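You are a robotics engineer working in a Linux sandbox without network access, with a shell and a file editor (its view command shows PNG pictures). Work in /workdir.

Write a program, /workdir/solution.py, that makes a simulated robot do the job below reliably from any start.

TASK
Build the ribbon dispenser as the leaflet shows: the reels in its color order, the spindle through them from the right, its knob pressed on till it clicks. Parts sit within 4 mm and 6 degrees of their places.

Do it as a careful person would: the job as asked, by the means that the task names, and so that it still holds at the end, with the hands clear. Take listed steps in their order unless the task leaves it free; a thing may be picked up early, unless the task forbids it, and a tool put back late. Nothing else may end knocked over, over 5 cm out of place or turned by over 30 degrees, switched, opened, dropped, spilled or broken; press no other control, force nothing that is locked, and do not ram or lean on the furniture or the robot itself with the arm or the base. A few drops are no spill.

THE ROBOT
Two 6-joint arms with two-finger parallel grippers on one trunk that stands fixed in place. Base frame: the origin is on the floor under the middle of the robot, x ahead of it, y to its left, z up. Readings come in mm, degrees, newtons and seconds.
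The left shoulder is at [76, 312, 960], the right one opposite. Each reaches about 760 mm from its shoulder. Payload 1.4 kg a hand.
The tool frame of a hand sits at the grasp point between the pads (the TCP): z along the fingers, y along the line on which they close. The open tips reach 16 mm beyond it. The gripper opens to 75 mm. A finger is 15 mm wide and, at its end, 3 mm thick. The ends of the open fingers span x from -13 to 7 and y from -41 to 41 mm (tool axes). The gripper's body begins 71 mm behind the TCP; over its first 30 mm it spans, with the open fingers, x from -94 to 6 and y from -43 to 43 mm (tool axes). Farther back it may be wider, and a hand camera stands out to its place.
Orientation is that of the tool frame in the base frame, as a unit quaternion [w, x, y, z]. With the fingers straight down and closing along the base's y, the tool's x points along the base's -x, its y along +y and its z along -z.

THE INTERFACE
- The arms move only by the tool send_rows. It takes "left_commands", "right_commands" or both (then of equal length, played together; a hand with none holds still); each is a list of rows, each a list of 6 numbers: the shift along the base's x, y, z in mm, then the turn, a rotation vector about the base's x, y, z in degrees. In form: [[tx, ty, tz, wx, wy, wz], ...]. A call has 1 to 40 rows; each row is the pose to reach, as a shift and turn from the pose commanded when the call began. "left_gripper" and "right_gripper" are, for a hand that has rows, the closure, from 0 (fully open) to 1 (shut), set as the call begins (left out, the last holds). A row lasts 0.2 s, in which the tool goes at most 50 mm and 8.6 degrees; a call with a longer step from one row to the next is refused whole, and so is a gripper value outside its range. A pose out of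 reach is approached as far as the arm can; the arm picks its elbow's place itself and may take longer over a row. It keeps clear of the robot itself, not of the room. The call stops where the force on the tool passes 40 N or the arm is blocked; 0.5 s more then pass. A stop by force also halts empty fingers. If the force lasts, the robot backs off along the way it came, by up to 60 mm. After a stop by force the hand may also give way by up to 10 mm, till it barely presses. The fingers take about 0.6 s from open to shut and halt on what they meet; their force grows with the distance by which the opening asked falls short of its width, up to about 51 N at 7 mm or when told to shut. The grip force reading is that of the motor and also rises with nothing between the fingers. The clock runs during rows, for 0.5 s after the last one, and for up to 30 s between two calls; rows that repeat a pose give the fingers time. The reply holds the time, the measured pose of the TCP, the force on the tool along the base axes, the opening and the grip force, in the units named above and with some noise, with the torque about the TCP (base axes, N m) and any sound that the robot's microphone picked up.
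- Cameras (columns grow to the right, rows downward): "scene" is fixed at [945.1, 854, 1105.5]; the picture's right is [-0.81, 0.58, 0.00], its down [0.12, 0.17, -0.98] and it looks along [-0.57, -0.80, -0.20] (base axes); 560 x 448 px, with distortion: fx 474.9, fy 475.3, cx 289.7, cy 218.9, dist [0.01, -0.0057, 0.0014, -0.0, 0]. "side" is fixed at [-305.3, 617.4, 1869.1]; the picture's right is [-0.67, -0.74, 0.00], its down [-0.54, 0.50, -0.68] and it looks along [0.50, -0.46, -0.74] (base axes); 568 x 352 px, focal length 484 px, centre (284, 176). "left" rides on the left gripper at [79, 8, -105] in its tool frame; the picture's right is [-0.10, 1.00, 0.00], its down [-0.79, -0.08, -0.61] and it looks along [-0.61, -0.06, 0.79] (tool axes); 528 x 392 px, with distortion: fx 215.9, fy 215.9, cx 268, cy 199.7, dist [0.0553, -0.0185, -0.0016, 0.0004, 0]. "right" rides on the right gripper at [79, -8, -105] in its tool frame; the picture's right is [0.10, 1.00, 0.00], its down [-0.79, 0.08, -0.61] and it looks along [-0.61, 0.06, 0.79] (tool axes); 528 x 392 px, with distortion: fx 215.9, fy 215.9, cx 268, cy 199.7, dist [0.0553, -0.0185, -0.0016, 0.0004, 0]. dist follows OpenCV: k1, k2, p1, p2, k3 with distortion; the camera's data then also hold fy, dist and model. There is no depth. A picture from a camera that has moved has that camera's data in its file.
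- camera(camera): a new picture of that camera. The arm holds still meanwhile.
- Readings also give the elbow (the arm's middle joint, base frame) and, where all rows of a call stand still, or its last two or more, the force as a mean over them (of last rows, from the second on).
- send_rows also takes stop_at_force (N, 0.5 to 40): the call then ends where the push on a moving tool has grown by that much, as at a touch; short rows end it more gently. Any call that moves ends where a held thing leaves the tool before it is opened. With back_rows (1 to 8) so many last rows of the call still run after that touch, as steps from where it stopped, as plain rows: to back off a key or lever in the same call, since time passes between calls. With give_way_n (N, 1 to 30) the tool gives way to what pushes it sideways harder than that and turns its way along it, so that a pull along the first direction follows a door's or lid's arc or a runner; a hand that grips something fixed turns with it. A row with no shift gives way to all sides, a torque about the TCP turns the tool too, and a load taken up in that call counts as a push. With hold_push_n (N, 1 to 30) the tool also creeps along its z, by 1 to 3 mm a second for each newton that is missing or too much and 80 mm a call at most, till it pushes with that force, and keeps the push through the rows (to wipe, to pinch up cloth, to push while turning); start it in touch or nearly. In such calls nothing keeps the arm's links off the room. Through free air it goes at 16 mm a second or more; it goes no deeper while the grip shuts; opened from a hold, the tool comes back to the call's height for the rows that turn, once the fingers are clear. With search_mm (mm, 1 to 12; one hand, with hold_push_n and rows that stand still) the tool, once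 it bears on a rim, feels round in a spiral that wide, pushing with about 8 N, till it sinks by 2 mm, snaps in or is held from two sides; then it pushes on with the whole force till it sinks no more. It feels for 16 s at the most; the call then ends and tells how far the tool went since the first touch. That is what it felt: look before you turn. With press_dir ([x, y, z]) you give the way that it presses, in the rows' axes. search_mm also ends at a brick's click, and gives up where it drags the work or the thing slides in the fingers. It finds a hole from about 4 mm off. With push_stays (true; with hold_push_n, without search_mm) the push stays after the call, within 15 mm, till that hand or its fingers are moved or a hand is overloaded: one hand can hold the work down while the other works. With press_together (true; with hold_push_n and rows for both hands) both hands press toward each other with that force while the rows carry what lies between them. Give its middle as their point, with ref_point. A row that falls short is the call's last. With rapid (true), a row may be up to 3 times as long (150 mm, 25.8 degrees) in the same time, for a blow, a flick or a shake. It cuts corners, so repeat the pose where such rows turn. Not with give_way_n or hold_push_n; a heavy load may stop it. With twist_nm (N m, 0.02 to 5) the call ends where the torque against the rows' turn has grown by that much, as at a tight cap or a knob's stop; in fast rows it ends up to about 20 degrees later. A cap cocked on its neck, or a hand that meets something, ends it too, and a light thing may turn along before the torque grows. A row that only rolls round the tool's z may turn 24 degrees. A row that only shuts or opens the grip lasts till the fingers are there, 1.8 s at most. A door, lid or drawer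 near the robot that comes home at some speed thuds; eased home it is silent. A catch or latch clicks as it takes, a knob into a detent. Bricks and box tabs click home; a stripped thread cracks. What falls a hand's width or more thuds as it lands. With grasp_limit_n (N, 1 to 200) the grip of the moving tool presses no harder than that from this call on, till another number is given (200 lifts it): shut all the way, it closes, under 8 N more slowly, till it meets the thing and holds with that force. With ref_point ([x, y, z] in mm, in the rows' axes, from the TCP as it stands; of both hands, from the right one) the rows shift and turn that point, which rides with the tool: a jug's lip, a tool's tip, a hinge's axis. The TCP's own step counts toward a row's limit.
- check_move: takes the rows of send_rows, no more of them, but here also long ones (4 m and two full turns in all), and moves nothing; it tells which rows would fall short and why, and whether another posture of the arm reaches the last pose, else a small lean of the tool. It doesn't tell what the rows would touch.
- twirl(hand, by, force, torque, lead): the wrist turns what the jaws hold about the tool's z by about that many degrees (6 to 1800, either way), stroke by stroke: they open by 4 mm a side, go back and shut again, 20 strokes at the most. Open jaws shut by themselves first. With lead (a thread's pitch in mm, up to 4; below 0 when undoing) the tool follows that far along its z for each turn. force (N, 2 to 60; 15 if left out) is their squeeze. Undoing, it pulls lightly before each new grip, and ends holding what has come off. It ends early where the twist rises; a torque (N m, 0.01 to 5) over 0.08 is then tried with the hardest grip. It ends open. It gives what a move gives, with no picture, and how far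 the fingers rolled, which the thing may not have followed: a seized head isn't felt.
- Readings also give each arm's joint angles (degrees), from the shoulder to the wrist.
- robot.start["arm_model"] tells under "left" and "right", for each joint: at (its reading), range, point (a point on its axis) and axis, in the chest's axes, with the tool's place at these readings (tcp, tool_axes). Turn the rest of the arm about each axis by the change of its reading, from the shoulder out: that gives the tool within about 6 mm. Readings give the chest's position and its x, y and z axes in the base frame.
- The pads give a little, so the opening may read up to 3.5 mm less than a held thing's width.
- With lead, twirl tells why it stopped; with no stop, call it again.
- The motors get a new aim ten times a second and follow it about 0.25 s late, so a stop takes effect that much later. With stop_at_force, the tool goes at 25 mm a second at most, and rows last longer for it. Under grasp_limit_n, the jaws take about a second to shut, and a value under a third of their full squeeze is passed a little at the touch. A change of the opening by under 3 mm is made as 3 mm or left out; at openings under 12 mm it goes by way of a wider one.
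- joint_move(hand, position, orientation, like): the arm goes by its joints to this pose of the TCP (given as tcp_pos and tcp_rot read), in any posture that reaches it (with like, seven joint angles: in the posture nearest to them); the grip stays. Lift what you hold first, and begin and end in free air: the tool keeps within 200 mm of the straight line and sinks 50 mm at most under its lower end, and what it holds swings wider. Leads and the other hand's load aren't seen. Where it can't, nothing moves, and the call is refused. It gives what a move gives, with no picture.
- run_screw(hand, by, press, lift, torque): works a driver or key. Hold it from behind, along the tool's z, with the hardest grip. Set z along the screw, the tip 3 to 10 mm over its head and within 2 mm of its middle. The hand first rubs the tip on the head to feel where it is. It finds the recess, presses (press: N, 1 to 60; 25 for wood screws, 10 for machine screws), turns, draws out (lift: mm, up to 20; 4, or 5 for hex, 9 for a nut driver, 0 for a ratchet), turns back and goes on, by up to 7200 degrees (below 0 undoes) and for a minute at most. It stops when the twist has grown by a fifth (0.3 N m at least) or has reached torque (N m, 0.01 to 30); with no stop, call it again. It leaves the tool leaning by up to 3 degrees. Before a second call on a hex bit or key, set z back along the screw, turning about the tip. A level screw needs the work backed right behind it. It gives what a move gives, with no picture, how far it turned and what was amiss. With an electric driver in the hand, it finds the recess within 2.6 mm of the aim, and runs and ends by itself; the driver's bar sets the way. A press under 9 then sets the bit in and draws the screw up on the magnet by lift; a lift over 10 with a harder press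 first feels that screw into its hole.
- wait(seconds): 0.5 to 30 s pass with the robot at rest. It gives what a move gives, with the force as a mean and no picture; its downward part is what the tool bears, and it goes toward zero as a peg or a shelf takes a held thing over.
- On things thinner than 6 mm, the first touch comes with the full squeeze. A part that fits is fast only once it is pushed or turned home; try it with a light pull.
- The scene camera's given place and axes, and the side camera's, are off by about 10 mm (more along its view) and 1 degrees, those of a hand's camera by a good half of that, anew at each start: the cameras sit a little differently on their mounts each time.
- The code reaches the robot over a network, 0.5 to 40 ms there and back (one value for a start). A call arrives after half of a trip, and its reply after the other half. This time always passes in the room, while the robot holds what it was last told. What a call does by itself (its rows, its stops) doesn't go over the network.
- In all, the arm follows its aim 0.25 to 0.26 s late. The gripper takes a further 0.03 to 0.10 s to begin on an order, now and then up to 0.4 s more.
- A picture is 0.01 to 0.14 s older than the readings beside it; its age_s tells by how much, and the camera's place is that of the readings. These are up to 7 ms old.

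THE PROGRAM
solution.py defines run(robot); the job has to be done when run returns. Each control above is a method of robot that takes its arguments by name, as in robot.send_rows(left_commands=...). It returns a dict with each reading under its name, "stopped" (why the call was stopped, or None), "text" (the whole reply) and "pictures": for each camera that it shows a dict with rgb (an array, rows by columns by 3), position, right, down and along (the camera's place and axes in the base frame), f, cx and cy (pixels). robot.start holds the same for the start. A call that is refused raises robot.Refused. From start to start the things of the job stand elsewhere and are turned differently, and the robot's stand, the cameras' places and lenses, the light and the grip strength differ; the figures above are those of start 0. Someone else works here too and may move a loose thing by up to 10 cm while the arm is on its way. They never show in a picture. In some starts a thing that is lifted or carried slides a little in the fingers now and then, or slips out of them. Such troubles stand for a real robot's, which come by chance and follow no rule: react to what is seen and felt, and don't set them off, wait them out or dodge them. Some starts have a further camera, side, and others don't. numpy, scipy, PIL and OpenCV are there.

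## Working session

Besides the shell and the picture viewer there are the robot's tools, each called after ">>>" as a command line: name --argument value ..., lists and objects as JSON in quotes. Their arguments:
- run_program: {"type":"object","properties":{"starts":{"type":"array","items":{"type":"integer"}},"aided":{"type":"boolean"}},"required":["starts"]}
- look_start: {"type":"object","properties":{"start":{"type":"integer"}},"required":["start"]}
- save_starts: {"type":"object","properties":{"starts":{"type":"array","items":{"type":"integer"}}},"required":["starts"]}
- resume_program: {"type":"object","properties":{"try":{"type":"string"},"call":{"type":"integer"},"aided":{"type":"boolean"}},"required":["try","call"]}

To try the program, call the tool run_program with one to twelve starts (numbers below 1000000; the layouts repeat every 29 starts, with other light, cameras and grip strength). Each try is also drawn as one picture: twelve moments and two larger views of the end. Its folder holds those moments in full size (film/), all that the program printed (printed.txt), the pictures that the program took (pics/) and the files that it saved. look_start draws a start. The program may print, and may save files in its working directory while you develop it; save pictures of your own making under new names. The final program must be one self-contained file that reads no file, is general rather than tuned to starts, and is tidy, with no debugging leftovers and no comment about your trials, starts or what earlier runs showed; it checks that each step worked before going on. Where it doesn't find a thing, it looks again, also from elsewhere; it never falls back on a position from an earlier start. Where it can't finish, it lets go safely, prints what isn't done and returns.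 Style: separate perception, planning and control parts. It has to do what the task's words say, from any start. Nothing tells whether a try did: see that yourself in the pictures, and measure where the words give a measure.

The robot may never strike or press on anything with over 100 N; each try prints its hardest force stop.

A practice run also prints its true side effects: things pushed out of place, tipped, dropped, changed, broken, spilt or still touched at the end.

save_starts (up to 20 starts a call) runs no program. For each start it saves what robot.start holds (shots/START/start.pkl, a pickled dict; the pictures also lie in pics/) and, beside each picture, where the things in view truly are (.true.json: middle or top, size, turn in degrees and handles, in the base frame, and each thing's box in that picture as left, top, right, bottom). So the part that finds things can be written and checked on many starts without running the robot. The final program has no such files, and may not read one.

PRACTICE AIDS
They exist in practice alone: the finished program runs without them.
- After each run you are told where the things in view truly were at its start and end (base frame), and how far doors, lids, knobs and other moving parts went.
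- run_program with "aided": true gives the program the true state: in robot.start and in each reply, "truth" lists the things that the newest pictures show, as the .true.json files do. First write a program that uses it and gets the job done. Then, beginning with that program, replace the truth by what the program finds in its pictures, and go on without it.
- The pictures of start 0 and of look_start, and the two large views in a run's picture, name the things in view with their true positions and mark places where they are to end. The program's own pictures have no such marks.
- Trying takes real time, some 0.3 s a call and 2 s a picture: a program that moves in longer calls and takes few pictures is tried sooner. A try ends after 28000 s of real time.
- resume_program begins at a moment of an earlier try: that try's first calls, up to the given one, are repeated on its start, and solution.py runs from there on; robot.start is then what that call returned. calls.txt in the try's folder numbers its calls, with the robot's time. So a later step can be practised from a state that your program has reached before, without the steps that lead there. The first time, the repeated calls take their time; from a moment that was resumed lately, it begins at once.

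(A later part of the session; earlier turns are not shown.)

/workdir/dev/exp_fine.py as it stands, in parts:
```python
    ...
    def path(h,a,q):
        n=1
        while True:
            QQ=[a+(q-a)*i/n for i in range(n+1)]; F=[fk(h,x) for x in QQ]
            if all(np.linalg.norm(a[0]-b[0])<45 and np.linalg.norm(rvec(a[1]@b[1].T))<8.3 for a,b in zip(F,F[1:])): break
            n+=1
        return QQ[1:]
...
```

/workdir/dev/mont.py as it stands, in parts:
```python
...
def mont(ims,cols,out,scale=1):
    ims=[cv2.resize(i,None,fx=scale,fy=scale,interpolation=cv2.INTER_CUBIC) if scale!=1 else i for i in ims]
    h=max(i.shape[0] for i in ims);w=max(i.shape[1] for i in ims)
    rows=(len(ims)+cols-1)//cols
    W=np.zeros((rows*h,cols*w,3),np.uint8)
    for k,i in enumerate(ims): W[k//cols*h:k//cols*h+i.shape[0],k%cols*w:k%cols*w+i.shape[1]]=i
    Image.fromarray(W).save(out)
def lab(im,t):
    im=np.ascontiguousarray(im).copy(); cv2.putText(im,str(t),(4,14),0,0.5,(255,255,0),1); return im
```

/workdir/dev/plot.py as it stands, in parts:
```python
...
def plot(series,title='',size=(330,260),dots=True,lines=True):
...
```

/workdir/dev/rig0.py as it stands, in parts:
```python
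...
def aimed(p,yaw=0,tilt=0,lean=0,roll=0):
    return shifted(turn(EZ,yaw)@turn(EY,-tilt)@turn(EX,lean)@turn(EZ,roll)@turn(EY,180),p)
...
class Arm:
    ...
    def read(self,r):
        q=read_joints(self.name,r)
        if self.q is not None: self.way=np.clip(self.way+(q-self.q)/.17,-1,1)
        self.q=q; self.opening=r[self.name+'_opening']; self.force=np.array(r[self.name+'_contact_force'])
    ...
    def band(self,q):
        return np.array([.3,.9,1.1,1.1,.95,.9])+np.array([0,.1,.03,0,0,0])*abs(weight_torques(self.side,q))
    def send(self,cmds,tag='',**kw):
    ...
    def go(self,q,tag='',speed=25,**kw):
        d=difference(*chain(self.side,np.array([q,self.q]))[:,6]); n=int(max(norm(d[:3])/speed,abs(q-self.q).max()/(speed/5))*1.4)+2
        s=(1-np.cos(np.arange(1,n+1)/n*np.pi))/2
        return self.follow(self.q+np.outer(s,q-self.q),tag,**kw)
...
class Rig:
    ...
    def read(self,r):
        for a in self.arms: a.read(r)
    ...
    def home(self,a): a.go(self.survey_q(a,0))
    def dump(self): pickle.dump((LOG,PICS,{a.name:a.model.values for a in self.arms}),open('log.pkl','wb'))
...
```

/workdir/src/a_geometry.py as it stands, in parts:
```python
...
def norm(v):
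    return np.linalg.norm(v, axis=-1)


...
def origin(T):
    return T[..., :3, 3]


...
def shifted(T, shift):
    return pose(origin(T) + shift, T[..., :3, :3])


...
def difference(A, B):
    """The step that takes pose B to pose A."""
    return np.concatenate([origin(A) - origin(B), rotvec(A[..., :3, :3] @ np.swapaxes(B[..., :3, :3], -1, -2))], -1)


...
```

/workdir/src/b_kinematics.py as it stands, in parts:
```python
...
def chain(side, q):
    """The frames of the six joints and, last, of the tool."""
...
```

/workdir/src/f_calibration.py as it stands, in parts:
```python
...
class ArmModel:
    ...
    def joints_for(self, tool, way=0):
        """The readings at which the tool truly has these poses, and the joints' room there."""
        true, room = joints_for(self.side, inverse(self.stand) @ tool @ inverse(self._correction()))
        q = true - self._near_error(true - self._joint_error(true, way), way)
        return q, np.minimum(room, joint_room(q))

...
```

View /workdir/start0/pics/000_side.png

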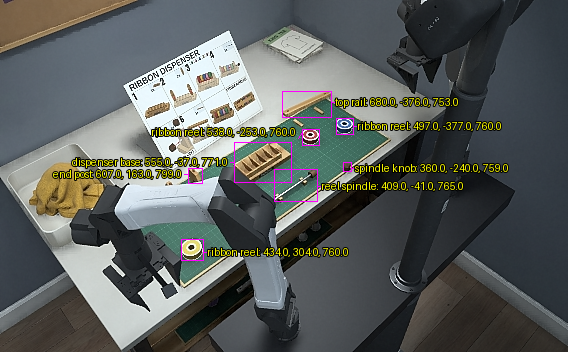

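```bash
cd /workdir; cat dev/tab2.py; python dev/tab2.py | head -80; cat dev/mont.py; ls shots/5 shots/5/pics; python -c "
import json
for t in json.load(open('shots/5/pics/000_scene.true.json')) if True else []: print(t)" | cut -c1-330
```

```text
import json,glob,sys
import numpy as np
for s in range(29):
    T={}
    fs=glob.glob(f'shots/{s}/pics/*.true.json')
    for f in fs:
        for t in json.load(open(f))['things']:
            T[(t['name'],tuple(t['centre']))]=t
    L=list(T.values())
    b=[t for t in L if t['name']=='dispenser base'][0]
    c=np.array(b['centre'])
    def rel(t): return tuple(int(x) for x in (np.array(t['centre'])-c)[:2])
    out=f"{s:2d} base {b['centre'][:2]} {b['yaw']} z{b['foot_top_z'][0]} |"
    for n in ['end post','ribbon reel','spindle knob','reel spindle']:
        out+=' '+n[:4]+' '+' '.join(str(rel(t)).replace(' ','') for t in sorted([t for t in L if t['name']==n],key=lambda t:t['centre'][1]))
    r=[t for t in L if t['name']=='top rail']
    if r:
        r=r[0]; out+=f" | rail {rel(r)} z{r['centre'][2]} yaw{r['yaw']} tilt{r['tilt']} {r['foot_top_z']}"
    print(out, set(t['name'] for t in L)-{'dispenser base','end post','ribbon reel','spindle knob','reel spindle','top rail','ribbon dispenser board'} or '', set((t['name'],t['tilt']) for t in L if t['name'] not in('top rail','reel spindle') and t['tilt']) or '')
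 0 base [555.0, -37.0] -91.0 z749.0 | end  (52,200) (52,280) ribb (-58,-340) (-17,-216) (-162,201) (-36,232) (-121,341) spin (-195,-203) reel (-146,-4) | rail (125, -339) z753.0 yaw81.0 tilt14 [740.0, 766.0]  
 1 base [498.0, 58.0] -90.0 z749.0 | end  (49,200) (48,280) ribb (-101,-291) (-73,-202) (-131,199) (-47,250) (-110,383) spin (-143,-224) reel (-146,-6) | rail (115, -309) z757.0 yaw-169.0 tilt6 [740.0, 773.0]  
 2 base [555.0, 10.0] -90.0 z749.0 | end  (50,200) (50,280) ribb (-37,-278) (-56,-174) (-87,170) (-45,250) (-130,300) spin (-126,-210) reel (-146,-5) | rail (157, -320) z753.0 yaw-15.0 tilt4 [740.0, 765.0]  
 3 base [450.0, 60.0] -89.0 z749.0 | end  (48,201) (48,281) ribb (-55,-400) (-69,-206) (-102,158) (-47,250) (-132,313) spin (-182,-293) reel (-145,-7) | rail (63, -331) z763.0 yaw86.0 tilt0 [757.0, 769.0]  
 4 base [455.0, -40.0] -90.0 z749.0 | end  (50,200) (50,280) ribb (-32,-350) (-6,-170) (-130,200) (-34,229) (-101,370) spin (-121,-243) reel (-146,-5) | rail (94, -310) z761.0 yaw70.0 tilt4 [749.0, 774.0]  
 5 base [455.0, 10.0] -90.0 z749.0 | end  (50,200) (50,280) ribb (-57,-388) (-52,-197) (-156,215) (-45,250) (-114,378) spin (-177,-233) reel (-146,-5) | rail (131, -320) z758.0 yaw-172.0 tilt14 [740.0, 775.0]  
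 6 base [501.0, -133.0] -90.0 z749.0 | end  (50,200) (50,280) ribb (3,-378) (28,-184) (-134,164) (-45,250) (-89,338) spin (-125,-273) reel (-146,-5) | rail (138, -345) z752.0 yaw105.0 tilt9 [740.0, 764.0]  
 7 base [509.0, -48.0] -91.0 z749.0 | end  (52,200) (53,280) ribb (-14,-390) (-43,-219) (-178,175) (-43,217) (-99,293) spin (-134,-329) reel (-146,-4) | rail (111, -277) z755.0 yaw8.0 tilt0 [749.0, 761.0]  
 8 base [610.0, -91.0] -90.0 z749.0 | end  (49,201) (48,281) ribb (-110,-388) (-75,-199) (-171,202) (-47,250) (-135,347) spin (-155,-252) reel (-145,-6) | rail (113, -151) z755.0 yaw-83.0 tilt0 [749.0, 761.0]  
 9 base [555.0, -140.0] -90.0 z749.0 | end  (50,200) (50,280) ribb (8,-322) (-9,-195) (-177,185) (-45,250) (-83,369) spin (-149,-285) reel (-146,-5) | rail (136, -342) z753.0 yaw-107.0 tilt9 [740.0, 765.0]  
10 base [498.0, -133.0] -90.0 z749.0 | end  (50,200) (50,280) ribb (-25,-304) (-10,-185) (-155,233) (-45,250) (-72,399) spin (-108,-207) reel (-146,-5) | rail (119, -316) z756.0 yaw133.0 tilt6 [740.0, 772.0]  
11 base [448.0, -42.0] -89.0 z749.0 | end  (48,200) (47,280) ribb (-111,-336) (-63,-225) (-161,194) (-48,249) (-116,334) spin (-148,-224) reel (-146,-7) | rail (99, -311) z755.0 yaw2.0 tilt0 [749.0, 761.0]  
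12 base [505.0, -90.0] -90.0 z749.0 | end  (50,200) (50,280) ribb (-48,-281) (25,-187) (-181,163) (-45,250) (-130,360) spin (-148,-215) reel (-146,-5) | rail (134, -279) z756.0 yaw-17.0 tilt8 [740.0, 772.0]  
13 base [605.0, -40.0] -90.0 z749.0 | end  (50,200) (50,280) ribb (-82,-360) (-40,-220) (-130,200) (-27,236) (-104,391) spin (-109,-236) reel (-146,-6) | rail (35, -262) z760.0 yaw82.0 tilt21 [749.0, 771.0]  
14 base [553.0, 22.0] -89.0 z749.0 | end  (48,200) (47,280) ribb (-16,-327) (-58,-243) (-132,199) (-29,254) (-84,345) spin (-194,-277) reel (-146,-7) | rail (134, -332) z758.0 yaw-153.0 tilt18 [740.0, 776.0]  
15 base [505.0, -40.0] -90.0 z749.0 | end  (50,200) (50,280) ribb (-110,-390) (-62,-210) (-176,205) (-45,250) (-130,300) spin (-211,-270) reel (-146,-5) | rail (76, -320) z762.0 yaw-54.0 tilt4 [749.0, 775.0]  {('spindle knob', 29)}
16 base [455.0, 10.0] -90.0 z749.0 | end  (50,200) (50,280) ribb (27,-381) (-20,-212) (-85,160) (-52,269) (-114,346) spin (-97,-252) reel (-146,-5) | rail (108, -169) z755.0 yaw96.0 tilt0 [749.0, 761.0]  
17 base [555.0, -90.0] -90.0 z749.0 | end  (50,200) (50,280) ribb (-10,-332) (-15,-174) (-176,197) (-45,250) (-111,345) spin (-129,-216) reel (-146,-5) | rail (82, -328) z763.0 yaw-80.0 tilt0 [757.0, 769.0]  
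18 base [555.0, -90.0] -90.0 z749.0 | end  (50,200) (50,280) ribb (-100,-382) (-77,-187) (-188,235) (-47,266) (-100,396) spin (-196,-212) reel (-146,-5) | rail (118, -263) z755.0 yaw89.0 tilt0 [749.0, 761.0]  
19 base [555.0, -40.0] -90.0 z749.0 | end  (50,200) (50,280) ribb (-28,-331) (-36,-230) (-81,161) (-45,250) (-136,354) spin (-180,-249) reel (-146,-6) | rail (163, -256) z756.0 yaw172.0 tilt6 [740.0, 772.0]  
20 base [555.0, 10.0] -90.0 z749.0 | end  (50,200) (50,280) ribb (-70,-375) (-40,-220) (-98,151) (-51,270) (-133,336) spin (-113,-234) reel (-146,-6) | rail (80, -237) z763.0 yaw66.0 tilt0 [757.0, 769.0]  
21 base [455.0, -40.0] -90.0 z749.0 | end  (50,200) (50,280) ribb (-82,-382) (-83,-202) (-118,154) (-33,260) (-130,300) spin (-187,-314) reel (-146,-6) | rail (153, -323) z752.0 yaw61.0 tilt5 [740.0, 764.0]  
22 base [505.0, -90.0] -90.0 z749.0 | end  (50,200) (50,280) ribb (-50,-384) (-40,-220) (-182,164) (-24,270) (-85,353) spin (-132,-275) reel (-146,-5) | rail (55, -341) z763.0 yaw-101.0 tilt0 [757.0, 769.0]  
23 base [455.0, -40.0] -90.0 z749.0 | end  (50,200) (50,280) ribb (-53,-339) (-76,-197) (-99,156) (-45,250) (-139,363) spin (-222,-210) reel (-146,-6) | rail (127, -323) z754.0 yaw-41.0 tilt6 [740.0, 769.0]  {('spindle knob', 90)}
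24 base [605.0, -140.0] -90.0 z749.0 | end  (50,200) (50,280) ribb (-72,-372) (-73,-171) (-179,201) (-45,250) (-131,365) spin (-168,-264) reel (-146,-5) | rail (148, -343) z757.0 yaw-12.0 tilt6 [740.0, 774.0]  
25 base [557.0, -89.0] -91.0 z749.0 | end  (52,199) (53,279) ribb (-23,-391) (-7,-212) (-128,201) (-17,234) (-49,337) spin (-195,-290) reel (-146,-4) | rail (105, -314) z755.0 yaw173.0 tilt0 [749.0, 761.0]  
26 base [555.0, 10.0] -90.0 z749.0 | end  (50,200) (50,280) ribb (-4,-313) (-6,-182) (-188,212) (-45,250) (-136,321) spin (-140,-240) reel (-146,-6) | rail (97, -268) z762.0 yaw98.0 tilt16 [748.0, 776.0]  
27 base [500.0, -22.0] -91.0 z749.0 | end  (52,199) (53,279) ribb (-31,-380) (-71,-196) (-96,151) (-42,251) (-130,332) spin (-149,-274) reel (-146,-4) | rail (143, -336) z753.0 yaw-153.0 tilt4 [740.0, 766.0]  
28 base [550.0, -42.0] -90.0 z749.0 | end  (52,199) (53,279) ribb (-125,-311) (-42,-220) (-159,150) (-32,263) (-89,343) spin (-190,-277) reel (-145,-5) | rail (99, -325) z760.0 yaw14.0 tilt15 [744.0, 776.0]  
import sys,pickle,numpy as np,cv2
from PIL import Image
def mont(ims,cols,out,scale=1):
    ims=[cv2.resize(i,None,fx=scale,fy=scale,interpolation=cv2.INTER_CUBIC) if scale!=1 else i for i in ims]
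    h=max(i.shape[0] for i in ims);w=max(i.shape[1] for i in ims)
    rows=(len(ims)+cols-1)//cols
    W=np.zeros((rows*h,cols*w,3),np.uint8)
    for k,i in enumerate(ims): W[k//cols*h:k//cols*h+i.shape[0],k%cols*w:k%cols*w+i.shape[1]]=i
    Image.fromarray(W).save(out)
def lab(im,t):
    im=np.ascontiguousarray(im).copy(); cv2.putText(im,str(t),(4,14),0,0.5,(255,255,0),1); return im
shots/5:
pics
start.pkl

shots/5/pics:
000_left.json
000_left.png
000_left.true.json
000_right.json
000_right.png
000_right.true.json
000_scene.json
000_scene.png
000_scene.true.json
000_side.json
000_side.png
000_side.true.json
time_s
things
```

```bash
cd /workdir; cat > dev/v1.py <<'E'
from lib import *
LOG,PICS,V=pickle.load(open('/workdir/runs/009_start5/log.pkl','rb'))
ims=[lab((255*(p['data']['rgb'][::-1,::-1]/255.)**.7).astype(np.uint8),f"{i} {p['name']}") for i,p in enumerate(PICS[:18])]
mont([ims[i] for i in (0,2,3,4,9,11,12,13,14)],3,'/workdir/view/a.png')
E
python dev/v1.py; ls view | head -50; python - <<'E'
import json
for t in json.load(open('/workdir/shots/5/pics/000_scene.true.json'))['things']: print(str(t)[:420])
E
```

```text
a.png
b.png
{'name': 'dispenser base', 'centre': [455.0, 10.0, 771.0], 'size': [210.0, 80.0, 44.0], 'yaw': -90.0, 'tilt': 0, 'foot_top_z': [749.0, 793.0], 'box': [235, 209, 308, 260]}
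{'name': 'end post', 'centre': [505.0, 210.0, 799.0], 'size': [12.0, 52.0, 100.0], 'yaw': -90.0, 'tilt': 0, 'foot_top_z': [749.0, 849.0], 'box': [192, 225, 219, 268]}
{'name': 'end post', 'centre': [505.0, 290.0, 799.0], 'size': [12.0, 52.0, 100.0], 'yaw': -90.0, 'tilt': 0, 'foot_top_z': [749.0, 849.0], 'box': [168, 240, 198, 286]}
{'name': 'ribbon reel', 'centre': [403.0, -187.0, 760.0], 'size': [56.0, 56.0, 22.0], 'yaw': 33.0, 'tilt': 0, 'foot_top_z': [749.0, 771.0], 'box': [315, 202, 338, 218]}
{'name': 'ribbon reel', 'centre': [341.0, 388.0, 760.0], 'size': [56.0, 56.0, 22.0], 'yaw': -65.0, 'tilt': 0, 'foot_top_z': [749.0, 771.0], 'box': [218, 315, 254, 346]}
{'name': 'ribbon reel', 'centre': [398.0, -378.0, 760.0], 'size': [56.0, 56.0, 22.0], 'yaw': 34.0, 'tilt': 0, 'foot_top_z': [749.0, 771.0], 'box': [343, 180, 364, 194]}
{'name': 'ribbon reel', 'centre': [299.0, 225.0, 760.0], 'size': [56.0, 56.0, 22.0], 'yaw': 7.0, 'tilt': 0, 'foot_top_z': [749.0, 771.0], 'box': [284, 279, 315, 304]}
{'name': 'ribbon reel', 'centre': [410.0, 260.0, 760.0], 'size': [56.0, 56.0, 22.0], 'yaw': -122.0, 'tilt': 0, 'foot_top_z': [749.0, 771.0], 'box': [222, 276, 252, 300]}
{'name': 'reel spindle', 'centre': [309.0, 5.0, 765.0], 'size': [24.0, 24.0, 209.0], 'yaw': -180.0, 'tilt': 90, 'foot_top_z': [751.0, 779.0], 'box': [317, 222, 356, 263]}
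{'name': 'top rail', 'centre': [586.0, -310.0, 758.0], 'size': [200.0, 30.0, 12.0], 'yaw': -172.0, 'tilt': 14, 'foot_top_z': [740.0, 775.0], 'box': [249, 181, 317, 191]}
{'name': 'spindle knob', 'centre': [278.0, -223.0, 759.0], 'size': [24.0, 23.0, 20.0], 'yaw': -18.0, 'tilt': 0, 'foot_top_z': [749.0, 769.0], 'box': [374, 208, 385, 219]}
{'name': 'ribbon dispenser board', 'centre': [415.0, 10.0, 752.0], 'size': [840.0, 320.0, 25.0], 'yaw': -90.0, 'tilt': 0, 'foot_top_z': [740.0, 765.0], 'box': [105, 179, 392, 367]}
```

View /workdir/view/a.png

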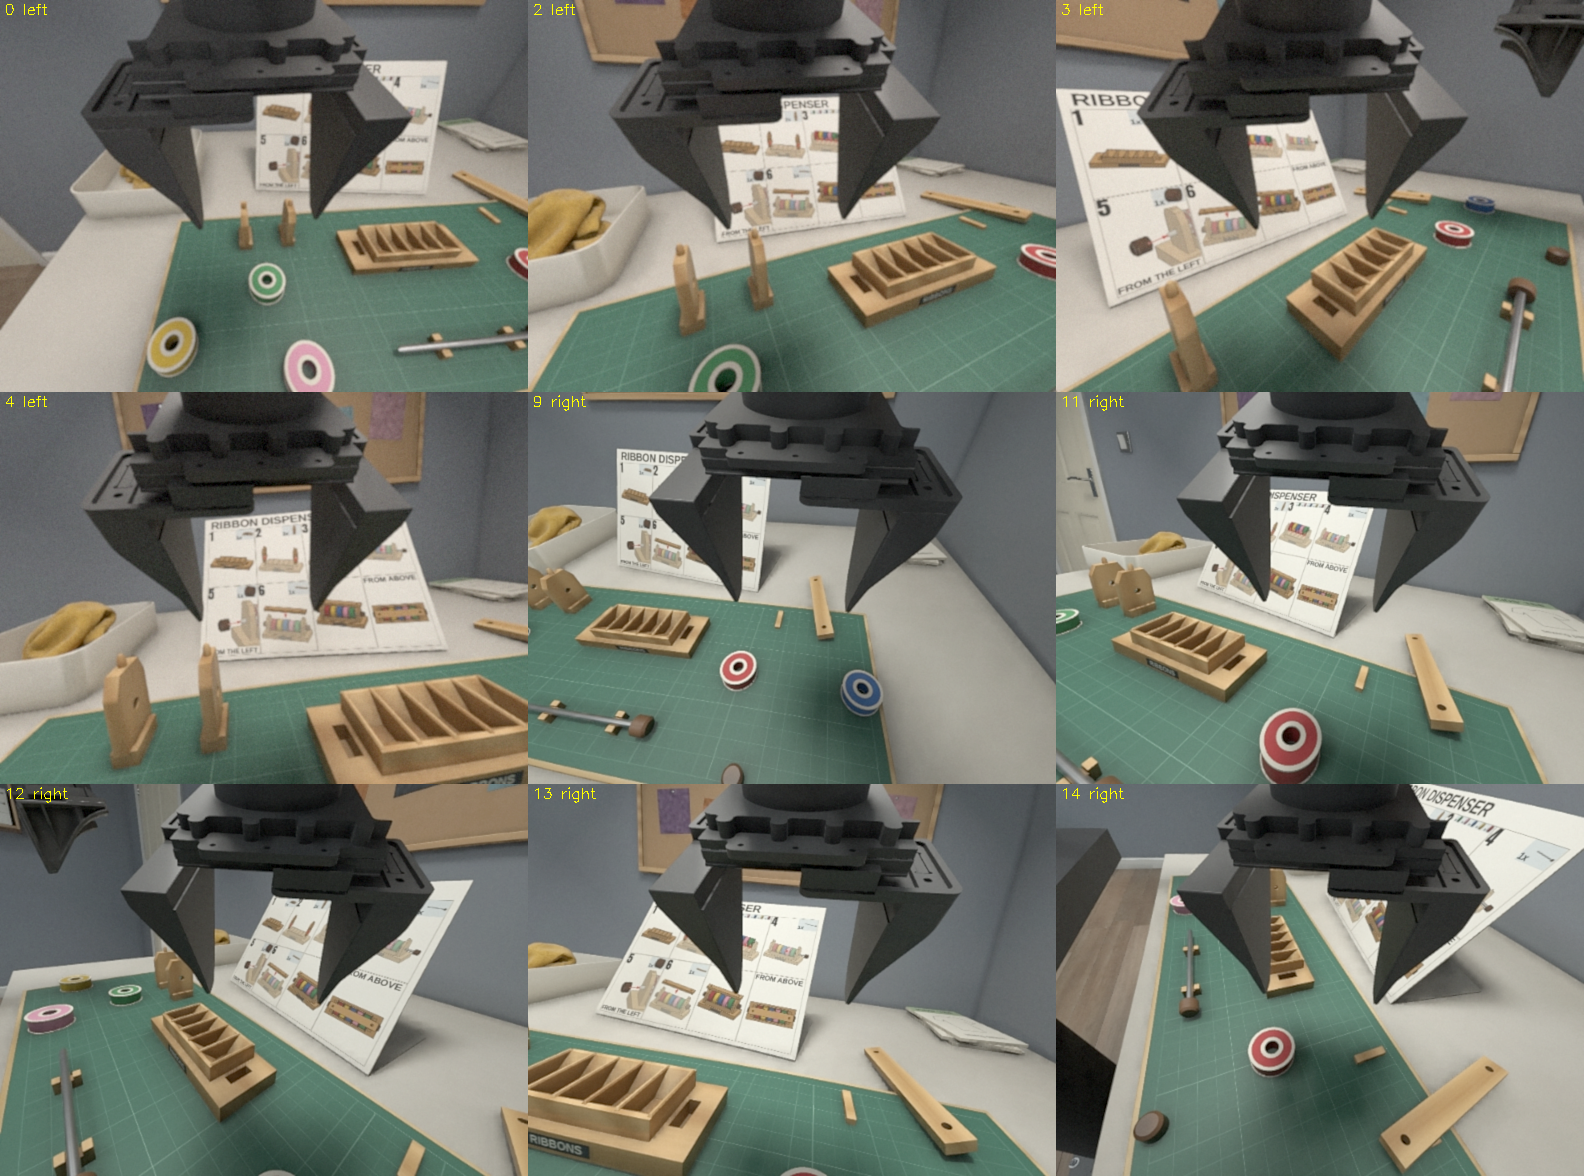

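```bash
cd /workdir; cat > solution.py <<'E'
import sys
sys.path.insert(0,'/workdir/dev')
from rig0 import *
def run(robot):
    rig=Rig(robot); rng=np.random.default_rng(1); OUT=[]
    def sync(a,q):
        T=chain(a.side,q)[6]; r=robot.joint_move(hand=a.name,position=origin(T).tolist(),orientation=np.roll(Rotation.from_matrix(T[:3,:3]).as_quat(),1).tolist()); a.aim=q.copy(); rig.read(r)
    def err(a,t): return norm(difference(*chain(a.side,np.array([t,a.q]))[:,6])[:3])
    for a,P in((rig.left,aimed([480,120,930],0,50)),(rig.right,aimed([540,-200,930],0,62))):
        q0=joints_for(a.side,P)[0]; sync(a,joints_for(a.side,aimed([340,280*a.side,1000],0,15))[0]); a.go(q0)
        for mode in('adapt','norelax','dither'):
            lag=np.zeros((2,6)); bias=a.BIAS.copy(); t0=time.time(); n=0
            for k in range(8):
                t=joints_for(a.side,shifted(P,rng.normal(size=3)*6))[0]; E=[]
                for it in range(6):
                    e=t-a.q; q=a.q.copy(); band=a.band(q); n+=1
                    if mode=='dither':
                        amp=np.linspace(1.35 if it==0 else 1.2,.55,12); C=[t+bias]*2+[t+bias+band*x*(-1)**i for i,x in enumerate(amp) for _ in(0,1)]+[t+bias]
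                        a.send(C); bias=bias+(t-a.q); c=t+bias; s=0*e
                    else:
                        s=np.sign(e)*(abs(e)>np.array([.03,.03,.03,.06,.06,.2])); idx=(s>0).astype(int); L=lag[idx,np.arange(6)]
                        c=np.where(s!=0,t,q)+a.BIAS+s*(band+L)
                        a.send([c]*3+([np.where(s!=0,t,q)+a.BIAS] if mode=='adapt' else [c]*2))
                        short=(t-a.q)*s; moved=abs(a.q-q)>.03
                        lag[idx,np.arange(6)]+=np.where(s!=0,np.where(moved,.7*short,np.maximum(short,.08)),0)
                    OUT.append((a.name,mode,k,it,q,t,c,s,a.q.copy())); E.append(err(a,t))
                    if E[-1]<.35: break
                print(a.name,mode,np.array(E))
            print(lag,bias,(time.time()-t0)/n)
        rig.home(a)
    pickle.dump(OUT,open('out.pkl','wb'))
E
```

```text
(no output)
```

>>> run_program --starts '[5]' --aided true

```text
start 5: the program ran to its end; ended at 1000 s after 285 calls; force stops 0; side effects: none; picture: runs/012_start5/film.png
truly, at the start (base frame, mm): dispenser base middle [455.0, 10.0, 771.0], turned -90.0 degrees; end post middle [505.0, 210.0, 799.0], turned -90.0 degrees; end post middle [505.0, 290.0, 799.0], turned -90.0 degrees; ribbon reel middle [403.0, -187.0, 760.0], turned 33.0 degrees; ribbon reel middle [341.0, 388.0, 760.0], turned -65.0 degrees; ribbon reel middle [398.0, -378.0, 760.0], turned 34.0 degrees; ribbon reel middle [299.0, 225.0, 760.0], turned 7.0 degrees; ribbon reel middle [410.0, 260.0, 760.0], turned -122.0 degrees; reel spindle middle [309.0, 5.0, 765.0], turned -180.0 degrees; top rail middle [586.0, -310.0, 758.0], turned -172.0 degrees; spindle knob middle [278.0, -223.0, 759.0], turned -18.0 degrees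; ribbon dispenser board middle [415.0, 10.0, 752.0], turned -90.0 degrees
truly, at the end (base frame, mm): dispenser base middle [455.0, 10.0, 771.0], turned -90.0 degrees; end post middle [505.0, 210.0, 799.0], turned -90.0 degrees; end post middle [505.0, 290.0, 799.0], turned -90.0 degrees; ribbon reel middle [403.0, -187.0, 760.0], turned 33.0 degrees; ribbon reel middle [341.0, 388.0, 760.0], turned -65.0 degrees; ribbon reel middle [398.0, -378.0, 760.0], turned 34.0 degrees; ribbon reel middle [299.0, 225.0, 760.0], turned 7.0 degrees; ribbon reel middle [410.0, 260.0, 760.0], turned -122.0 degrees; reel spindle middle [309.0, 5.0, 765.0], turned -180.0 degrees; top rail middle [586.0, -310.0, 758.0], turned -172.0 degrees; spindle knob middle [278.0, -223.0, 759.0], turned -18.0 degrees; ribbon dispenser board middle [415.0, 10.0, 752.0], turned -90.0 degrees
t [2.6  1.89 1.47 2.39 1.86 2.75]
[[ 0.51  0.2  -0.02  0.05  0.18  0.06]
 [ 0.29 -0.14 -0.03  0.57  0.15  0.03]] [ 0.  -0.1 -0.3 -0.1  0.   0. ] 0.5638169596592585
left norelax [5.14 5.81 2.33 2.39 1.77 2.05]
left norelax [1.58 2.72 1.82 0.75 1.31 0.57]
left norelax [1.02 2.08 2.99 4.3  3.25 2.37]
left norelax [2.77 0.96 0.82 0.54 1.54 2.7 ]
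left norelax [3.74 2.9  0.67 0.35]
left norelax [0.66 0.73 1.22 1.9  1.65 1.3 ]
left norelax [1.67 1.04 2.43 0.75 0.78 0.74]
left norelax [1.61 1.31 0.46 2.3  0.76 1.26]
[[ 0.12 -0.11 -0.29 -0.17 -0.22 -0.18]
 [-0.34 -0.4  -0.37  0.13 -0.15 -0.18]] [ 0.  -0.1 -0.3 -0.1  0.   0. ] 0.5657200294992198
left dither [2.73 1.98 5.42 4.95 3.58 4.62]
left dither [3.96 4.   1.64 1.87 2.   0.95]
left dither [3.03 2.47 0.69 1.73 2.85 1.05]
left dither [2.61 1.85 0.98 2.03 1.4  1.46]
left dither [3.58 2.89 1.57 0.8  1.58 3.57]
left dither [5.45 2.04 1.96 3.08 4.12 1.7 ]
left dither [2.63 3.15 1.76 1.47 1.   2.25]
left dither [2.6  3.08 3.28 1.55 2.16 2.35]
[[0. 0. 0. 0. 0. 0.]
 [0. 0. 0. 0. 0. 0.]] [ 0.08 -0.33  0.16  0.02  0.02  0.08] 2.614702527721723
right adapt [1.36 1.37 2.38 0.75 0.75 0.44]
right adapt [5.33 4.19 0.7  0.19]
right adapt [6.29 1.62 1.12 1.65 0.71 2.91]
right adapt [3.59 1.02 1.86 1.46 0.33]
right adapt [2.75 1.35 3.84 3.63 2.62 0.86]
right adapt [8.53 1.34 1.66 1.66 1.8  1.94]
right adapt [0.67 2.49 1.27 1.15 0.67 0.67]
right adapt [4.69 2.45 0.96 0.88 1.32 1.55]
[[ 0.4  -0.04 -0.21  0.45  0.03 -0.28]
 [ 0.28 -0.36 -0.17  0.91 -0.13 -0.05]] [ 0.  -0.1 -0.3 -0.1  0.   0. ] 0.4989815870920817
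right norelax [4.04 2.86 5.21 0.44 0.77 1.09]
right norelax [3.96 4.29 3.13 1.85 1.01 1.29]
right norelax [1.57 0.31]
right norelax [2.48 1.54 0.44 1.17 1.86 0.33]
right norelax [6.31 0.98 1.82 2.3  1.31 3.45]
right norelax [3.95 1.42 1.2  0.75 1.05 0.67]
right norelax [1.34 1.92 0.77 0.87 1.24 0.78]
right norelax [4.83 2.66 1.63 1.17 1.06 2.01]
[[-0.02  0.09 -0.53  0.09 -0.16 -0.35]
 [-0.22 -0.39 -0.   -0.   -0.37 -0.32]] [ 0.  -0.1 -0.3 -0.1  0.   0. ] 0.5555678118358959
right dither [2.79 2.66 4.37 3.8  2.44 2.9 ]
right dither [1.04 4.14 5.04 3.19 1.43 5.29]
right dither [3.72 4.88 2.82 1.14 4.42 3.48]
right dither [2.06 1.32 2.79 1.89 1.78 0.94]
right dither [1.55 0.76 1.56 0.93 1.89 1.97]
right dither [3.64 1.7  2.27 1.78 4.58 1.34]
right dither [3.15 1.18 2.27 1.48 1.38 1.17]
right dither [3.36 1.85 1.66 0.91 1.95 2.19]
[[0. 0. 0. 0. 0. 0.]
 [0. 0. 0. 0. 0. 0.]] [-0.06 -0.23 -0.13 -0.33 -0.08  0.01] 2.6147152483463287
```

```bash
cd /workdir; cat dev/plot.py; cat > dev/s1.py <<'E'
from lib import *
O=pickle.load(open('/workdir/runs/012_start5/out.pkl','rb'))
for name,mode in(('right','norelax'),):
    o=[x for x in O if x[0]==name and x[1]==mode]
    for j in (0,3):
        print('joint',j+1)
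        for x in o[:30]: print('  k%d q0 %.2f t-q0 %+.2f cmd %.2f cmd-q0 %+.2f moved %+.2f lag %+.2f'%(x[2],x[4][j],x[5][j]-x[4][j],x[6][j],x[6][j]-x[4][j],x[8][j]-x[4][j],x[6][j]-x[8][j]))
E
python dev/s1.py
```

```text
import numpy as np,cv2
COL=[(200,0,0),(0,140,0),(0,0,220),(200,120,0),(150,0,170),(0,160,170),(90,90,90)]
def plot(series,title='',size=(330,260),dots=True,lines=True):
    w,h=size; im=np.full((h,w,3),255,np.uint8)
    xs=np.concatenate([np.asarray(s[0],float) for s in series]); ys=np.concatenate([np.asarray(s[1],float) for s in series])
    x0,x1,y0,y1=xs.min(),xs.max()+1e-9,ys.min(),ys.max()+1e-9
    P=lambda x,y:(int(38+(x-x0)/(x1-x0)*(w-46)),int(h-18-(y-y0)/(y1-y0)*(h-38)))
    def ticks(a,b):
        s=10**np.floor(np.log10((b-a)/3)); s*= 5 if (b-a)/s>20 else 2 if (b-a)/s>8 else 1
        return np.arange(np.ceil(a/s),np.floor(b/s)+1)*s
    for t in ticks(x0,x1): cv2.line(im,P(t,y0),P(t,y1),(225,)*3); cv2.putText(im,'%g'%round(t,4),(P(t,y0)[0]-8,h-4),0,.33,(0,0,0))
    for t in ticks(y0,y1): cv2.line(im,P(x0,t),P(x1,t),(225,)*3); cv2.putText(im,'%g'%round(t,4),(0,P(x0,t)[1]+3),0,.33,(0,0,0))
    for k,s in enumerate(series):
        pts=[P(x,y) for x,y in zip(s[0],s[1])]
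        if lines: cv2.polylines(im,[np.array(pts)],False,COL[k%7],1,cv2.LINE_AA)
        if dots:
            for p in pts: cv2.circle(im,p,2,COL[k%7],-1)
    cv2.putText(im,title,(40,12),0,.42,(0,0,0)); return im
joint 1
  k0 q0 16.83 t-q0 -0.99 cmd 15.55 cmd-q0 -1.29 moved -1.07 lag -0.22
  k0 q0 15.77 t-q0 +0.08 cmd 16.15 cmd-q0 +0.38 moved +0.35 lag +0.04
  k0 q0 16.11 t-q0 -0.26 cmd 15.60 cmd-q0 -0.51 moved -0.31 lag -0.19
  k0 q0 15.80 t-q0 +0.05 cmd 15.96 cmd-q0 +0.16 moved +0.03 lag +0.14
  k0 q0 15.82 t-q0 +0.02 cmd 15.82 cmd-q0 +0.00 moved +0.06 lag -0.06
  k0 q0 15.88 t-q0 -0.04 cmd 15.64 cmd-q0 -0.25 moved -0.12 lag -0.13
  k1 q0 15.77 t-q0 -0.65 cmd 14.96 cmd-q0 -0.81 moved -0.46 lag -0.35
  k1 q0 15.31 t-q0 -0.20 cmd 14.82 cmd-q0 -0.49 moved -0.01 lag -0.48
  k1 q0 15.30 t-q0 -0.19 cmd 14.63 cmd-q0 -0.66 moved -0.61 lag -0.05
  k1 q0 14.69 t-q0 +0.42 cmd 15.31 cmd-q0 +0.62 moved +0.35 lag +0.27
  k1 q0 15.04 t-q0 +0.07 cmd 15.36 cmd-q0 +0.32 moved -0.02 lag +0.34
  k1 q0 15.02 t-q0 +0.10 cmd 15.46 cmd-q0 +0.44 moved +0.06 lag +0.38
  k2 q0 15.08 t-q0 +1.34 cmd 16.78 cmd-q0 +1.71 moved +1.18 lag +0.53
  k2 q0 16.25 t-q0 +0.16 cmd 16.90 cmd-q0 +0.64 moved +0.15 lag +0.49
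  k3 q0 16.41 t-q0 -1.51 cmd 14.72 cmd-q0 -1.69 moved -1.52 lag -0.17
  k3 q0 14.89 t-q0 +0.01 cmd 14.89 cmd-q0 +0.00 moved +0.04 lag -0.04
  k3 q0 14.93 t-q0 -0.03 cmd 14.72 cmd-q0 -0.21 moved -0.03 lag -0.18
  k3 q0 14.90 t-q0 -0.00 cmd 14.90 cmd-q0 +0.00 moved +0.06 lag -0.06
  k3 q0 14.97 t-q0 -0.07 cmd 14.72 cmd-q0 -0.24 moved -0.02 lag -0.23
  k3 q0 14.95 t-q0 -0.05 cmd 14.64 cmd-q0 -0.31 moved +0.06 lag -0.37
  k4 q0 15.01 t-q0 +0.24 cmd 15.74 cmd-q0 +0.73 moved +0.62 lag +0.10
  k4 q0 15.63 t-q0 -0.38 cmd 14.92 cmd-q0 -0.72 moved -0.35 lag -0.37
  k4 q0 15.29 t-q0 -0.04 cmd 14.89 cmd-q0 -0.40 moved -0.15 lag -0.25
  k4 q0 15.14 t-q0 +0.11 cmd 15.47 cmd-q0 +0.33 moved +0.28 lag +0.05
  k4 q0 15.42 t-q0 -0.17 cmd 14.97 cmd-q0 -0.45 moved -0.27 lag -0.18
  k4 q0 15.15 t-q0 +0.10 cmd 15.35 cmd-q0 +0.20 moved +0.17 lag +0.03
  k5 q0 15.32 t-q0 +0.26 cmd 15.62 cmd-q0 +0.31 moved +0.14 lag +0.17
  k5 q0 15.45 t-q0 +0.12 cmd 15.71 cmd-q0 +0.26 moved +0.06 lag +0.20
  k5 q0 15.51 t-q0 +0.06 cmd 15.75 cmd-q0 +0.25 moved -0.01 lag +0.25
  k5 q0 15.50 t-q0 +0.07 cmd 15.83 cmd-q0 +0.33 moved -0.01 lag +0.34
joint 4
  k0 q0 -19.71 t-q0 +1.23 cmd -17.48 cmd-q0 +2.23 moved +0.72 lag +1.50
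  k0 q0 -18.98 t-q0 +0.50 cmd -17.13 cmd-q0 +1.86 moved +0.17 lag +1.68
  k0 q0 -18.81 t-q0 +0.33 cmd -16.90 cmd-q0 +1.92 moved +0.21 lag +1.71
  k0 q0 -18.60 t-q0 +0.12 cmd -16.81 cmd-q0 +1.80 moved +0.22 lag +1.58
  k0 q0 -18.38 t-q0 -0.10 cmd -19.68 cmd-q0 -1.30 moved -0.43 lag -0.87
  k0 q0 -18.81 t-q0 +0.33 cmd -16.88 cmd-q0 +1.94 moved +0.49 lag +1.45
  k1 q0 -18.32 t-q0 +2.97 cmd -13.85 cmd-q0 +4.47 moved +2.91 lag +1.55
  k1 q0 -15.41 t-q0 +0.06 cmd -13.81 cmd-q0 +1.60 moved +0.32 lag +1.28
  k1 q0 -15.09 t-q0 -0.26 cmd -16.31 cmd-q0 -1.22 moved +0.07 lag -1.30
  k1 q0 -15.02 t-q0 -0.33 cmd -16.54 cmd-q0 -1.53 moved +0.02 lag -1.54
  k1 q0 -15.00 t-q0 -0.34 cmd -16.89 cmd-q0 -1.88 moved -0.30 lag -1.58
  k1 q0 -15.31 t-q0 -0.04 cmd -15.41 cmd-q0 -0.10 moved -0.02 lag -0.08
  k2 q0 -15.33 t-q0 +0.64 cmd -13.33 cmd-q0 +2.00 moved +0.82 lag +1.17
  k2 q0 -14.50 t-q0 -0.18 cmd -16.25 cmd-q0 -1.75 moved -0.39 lag -1.36
  k3 q0 -14.89 t-q0 -3.75 cmd -20.06 cmd-q0 -5.17 moved -3.71 lag -1.46
  k3 q0 -18.60 t-q0 -0.04 cmd -18.70 cmd-q0 -0.10 moved +0.10 lag -0.20
  k3 q0 -18.50 t-q0 -0.14 cmd -20.09 cmd-q0 -1.59 moved -0.08 lag -1.51
  k3 q0 -18.59 t-q0 -0.06 cmd -18.69 cmd-q0 -0.10 moved +0.10 lag -0.20
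  k3 q0 -18.49 t-q0 -0.16 cmd -20.13 cmd-q0 -1.65 moved -0.13 lag -1.52
  k3 q0 -18.61 t-q0 -0.03 cmd -18.71 cmd-q0 -0.10 moved +0.14 lag -0.24
  k4 q0 -18.47 t-q0 +1.62 cmd -15.62 cmd-q0 +2.85 moved +1.76 lag +1.09
  k4 q0 -16.71 t-q0 -0.14 cmd -18.36 cmd-q0 -1.65 moved -0.42 lag -1.23
  k4 q0 -17.12 t-q0 +0.28 cmd -15.71 cmd-q0 +1.41 moved +0.12 lag +1.29
  k4 q0 -17.00 t-q0 +0.16 cmd -15.61 cmd-q0 +1.40 moved -0.02 lag +1.41
  k4 q0 -17.02 t-q0 +0.17 cmd -15.43 cmd-q0 +1.58 moved +0.50 lag +1.08
  k4 q0 -16.52 t-q0 -0.33 cmd -18.16 cmd-q0 -1.65 moved -0.16 lag -1.49
  k5 q0 -16.67 t-q0 +1.36 cmd -14.13 cmd-q0 +2.54 moved +1.69 lag +0.85
  k5 q0 -14.98 t-q0 -0.33 cmd -16.75 cmd-q0 -1.76 moved -0.23 lag -1.53
  k5 q0 -15.22 t-q0 -0.09 cmd -16.82 cmd-q0 -1.60 moved +0.00 lag -1.60
  k5 q0 -15.22 t-q0 -0.09 cmd -16.91 cmd-q0 -1.69 moved -0.06 lag -1.63
```

```bash
cd /workdir; cat > solution.py <<'E'
import sys
sys.path.insert(0,'/workdir/dev')
from rig0 import *
def run(robot):
    rig=Rig(robot); OUT=[]
    def sync(a,q):
        T=chain(a.side,q)[6]; r=robot.joint_move(hand=a.name,position=origin(T).tolist(),orientation=np.roll(Rotation.from_matrix(T[:3,:3]).as_quat(),1).tolist()); a.aim=q.copy(); rig.read(r)
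    a=rig.right; P=aimed([540,-200,930],0,62)
    q0=joints_for(a.side,P)[0]; sync(a,joints_for(a.side,aimed([340,280*a.side,1000],0,15))[0]); a.go(q0)
    S=np.array([1,1,-1,1,1,1.]); b=a.band(q0)*S
    def do(c,tag):
        r=a.send([c]); OUT.append((tag,c,a.q.copy(),r))
    for rep in range(2):
        for d in(1,-1):
            for x in np.arange(0,3.01,.1)[::d]: do(q0+S*x+d*b,(rep,d))
    for k in range(12): do(a.aim,(2,0))
    for k in range(12): do(q0,(3,0))
    pickle.dump(OUT,open('out.pkl','wb'))
E
cat > dev/s1.py <<'E'
from lib import *
O=pickle.load(open(sorted(glob.glob('/workdir/runs/*/out.pkl'))[-1],'rb'))
ims=[]
for j in range(6):
    ims.append(plot([([x[1][j] for x in O if x[0]==t],[x[1][j]-x[2][j] for x in O if x[0]==t]) for t in((0,1),(0,-1),(1,1),(1,-1))],'lag vs cmd q%d'%(j+1),(480,330)))
mont(ims,3,'/workdir/view/a.png')
print(np.array([x[2]-x[1] for x in O[-24:]]))
print(O[-1][3]['text'])
E
```

```text
(no output)
```

>>> run_program --starts '[5]' --aided true

```text
start 5: the program ran to its end; ended at 118 s after 150 calls; force stops 0; side effects: none; picture: runs/013_start5/film.png
truly, at the start (base frame, mm): dispenser base middle [455.0, 10.0, 771.0], turned -90.0 degrees; end post middle [505.0, 210.0, 799.0], turned -90.0 degrees; end post middle [505.0, 290.0, 799.0], turned -90.0 degrees; ribbon reel middle [403.0, -187.0, 760.0], turned 33.0 degrees; ribbon reel middle [341.0, 388.0, 760.0], turned -65.0 degrees; ribbon reel middle [398.0, -378.0, 760.0], turned 34.0 degrees; ribbon reel middle [299.0, 225.0, 760.0], turned 7.0 degrees; ribbon reel middle [410.0, 260.0, 760.0], turned -122.0 degrees; reel spindle middle [309.0, 5.0, 765.0], turned -180.0 degrees; top rail middle [586.0, -310.0, 758.0], turned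 -172.0 degrees; spindle knob middle [278.0, -223.0, 759.0], turned -18.0 degrees; ribbon dispenser board middle [415.0, 10.0, 752.0], turned -90.0 degrees
truly, at the end (base frame, mm): dispenser base middle [455.0, 10.0, 771.0], turned -90.0 degrees; end post middle [505.0, 210.0, 799.0], turned -90.0 degrees; end post middle [505.0, 290.0, 799.0], turned -90.0 degrees; ribbon reel middle [403.0, -187.0, 760.0], turned 33.0 degrees; ribbon reel middle [341.0, 388.0, 760.0], turned -65.0 degrees; ribbon reel middle [398.0, -378.0, 760.0], turned 34.0 degrees; ribbon reel middle [299.0, 225.0, 760.0], turned 7.0 degrees; ribbon reel middle [410.0, 260.0, 760.0], turned -122.0 degrees; reel spindle middle [309.0, 5.0, 765.0], turned -180.0 degrees; top rail middle [586.0, -310.0, 758.0], turned -172.0 degrees; spindle knob middle [278.0, -223.0, 759.0], turned -18.0 degrees; ribbon dispenser board middle [415.0, 10.0, 752.0], turned -90.0 degrees; ribbon dispenser leaflet middle [735.0, 37.0, 873.0], turned -97.0 degrees
```

```bash
cd /workdir; python dev/s1.py
```

```text
[[ 0.42  2.04 -1.44  1.78  1.34  1.12]
 [ 0.41  2.02 -1.43  1.79  1.34  1.12]
 [ 0.41  2.02 -1.43  1.79  1.34  1.12]
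 [ 0.4   2.01 -1.41  1.8   1.34  1.12]
 [ 0.39  2.01 -1.41  1.8   1.34  1.11]
 [ 0.39  1.99 -1.37  1.77  1.34  1.11]
 [ 0.39  1.96 -1.34  1.78  1.33  1.11]
 [ 0.38  1.95 -1.34  1.77  1.33  1.05]
 [ 0.37  1.94 -1.33  1.78  1.31  1.05]
 [ 0.36  1.95 -1.33  1.78  1.31  1.05]
 [ 0.35  1.94 -1.31  1.78  1.31  1.05]
 [ 0.35  1.94 -1.31  1.78  1.31  1.05]
 [ 0.08  0.31  0.04  0.6   0.55  0.25]
 [ 0.08  0.32  0.03  0.6   0.54  0.25]
 [ 0.07  0.32  0.03  0.57  0.53  0.25]
 [ 0.06  0.32  0.    0.6   0.48  0.23]
 [ 0.05  0.32  0.    0.61  0.48  0.23]
 [ 0.05  0.33 -0.01  0.6   0.48  0.23]
 [ 0.05  0.32 -0.01  0.6   0.48  0.23]
 [ 0.05  0.32 -0.01  0.6   0.48  0.23]
 [ 0.05  0.32 -0.01  0.6   0.48  0.23]
 [ 0.05  0.32 -0.01  0.6   0.48  0.23]
 [ 0.05  0.32 -0.02  0.6   0.48  0.22]
 [ 0.05  0.32 -0.02  0.6   0.48  0.22]]
t: 118.0
left_tcp_pos: [342.0, 304.9, 978.0]
left_tcp_rot: [0.009, 0.011, 1.0, 0.003]
left_contact_force: [0.0, -0.1, 0.1]
left_mean force: [0.07, -0.3, -0.43]
left_torque: [0.03, 0.0, -0.01]
left_opening: 75.1
left_finger_force: 0.0
left_joint angles: [-0.5, 10.8, 0.0, 93.0, 75.2, 90.4, -1.8]
left_elbow: [130.1, 301.0, 1219.0]
right_tcp_pos: [538.4, -201.3, 925.8]
right_tcp_rot: [0.509, 0.002, 0.861, -0.004]
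right_contact_force: [-0.8, 0.7, 0.7]
right_mean force: [-0.46, 0.08, -0.44]
right_torque: [-0.03, 0.06, -0.04]
right_opening: 75.1
right_finger_force: 0.0
right_joint angles: [15.8, 15.3, 0.0, 120.4, -15.9, 104.4, 7.8]
right_elbow: [146.0, -276.0, 1215.0]
right joints allow a turn about the tool's z of: [110.0, -130.0]
chest position: [0.0, 0.1, 960.2]
chest axes: [[1.0, 0.0, 0.0], [0.0, 1.0, 0.0], [0.0, 0.0, 1.0]]
```

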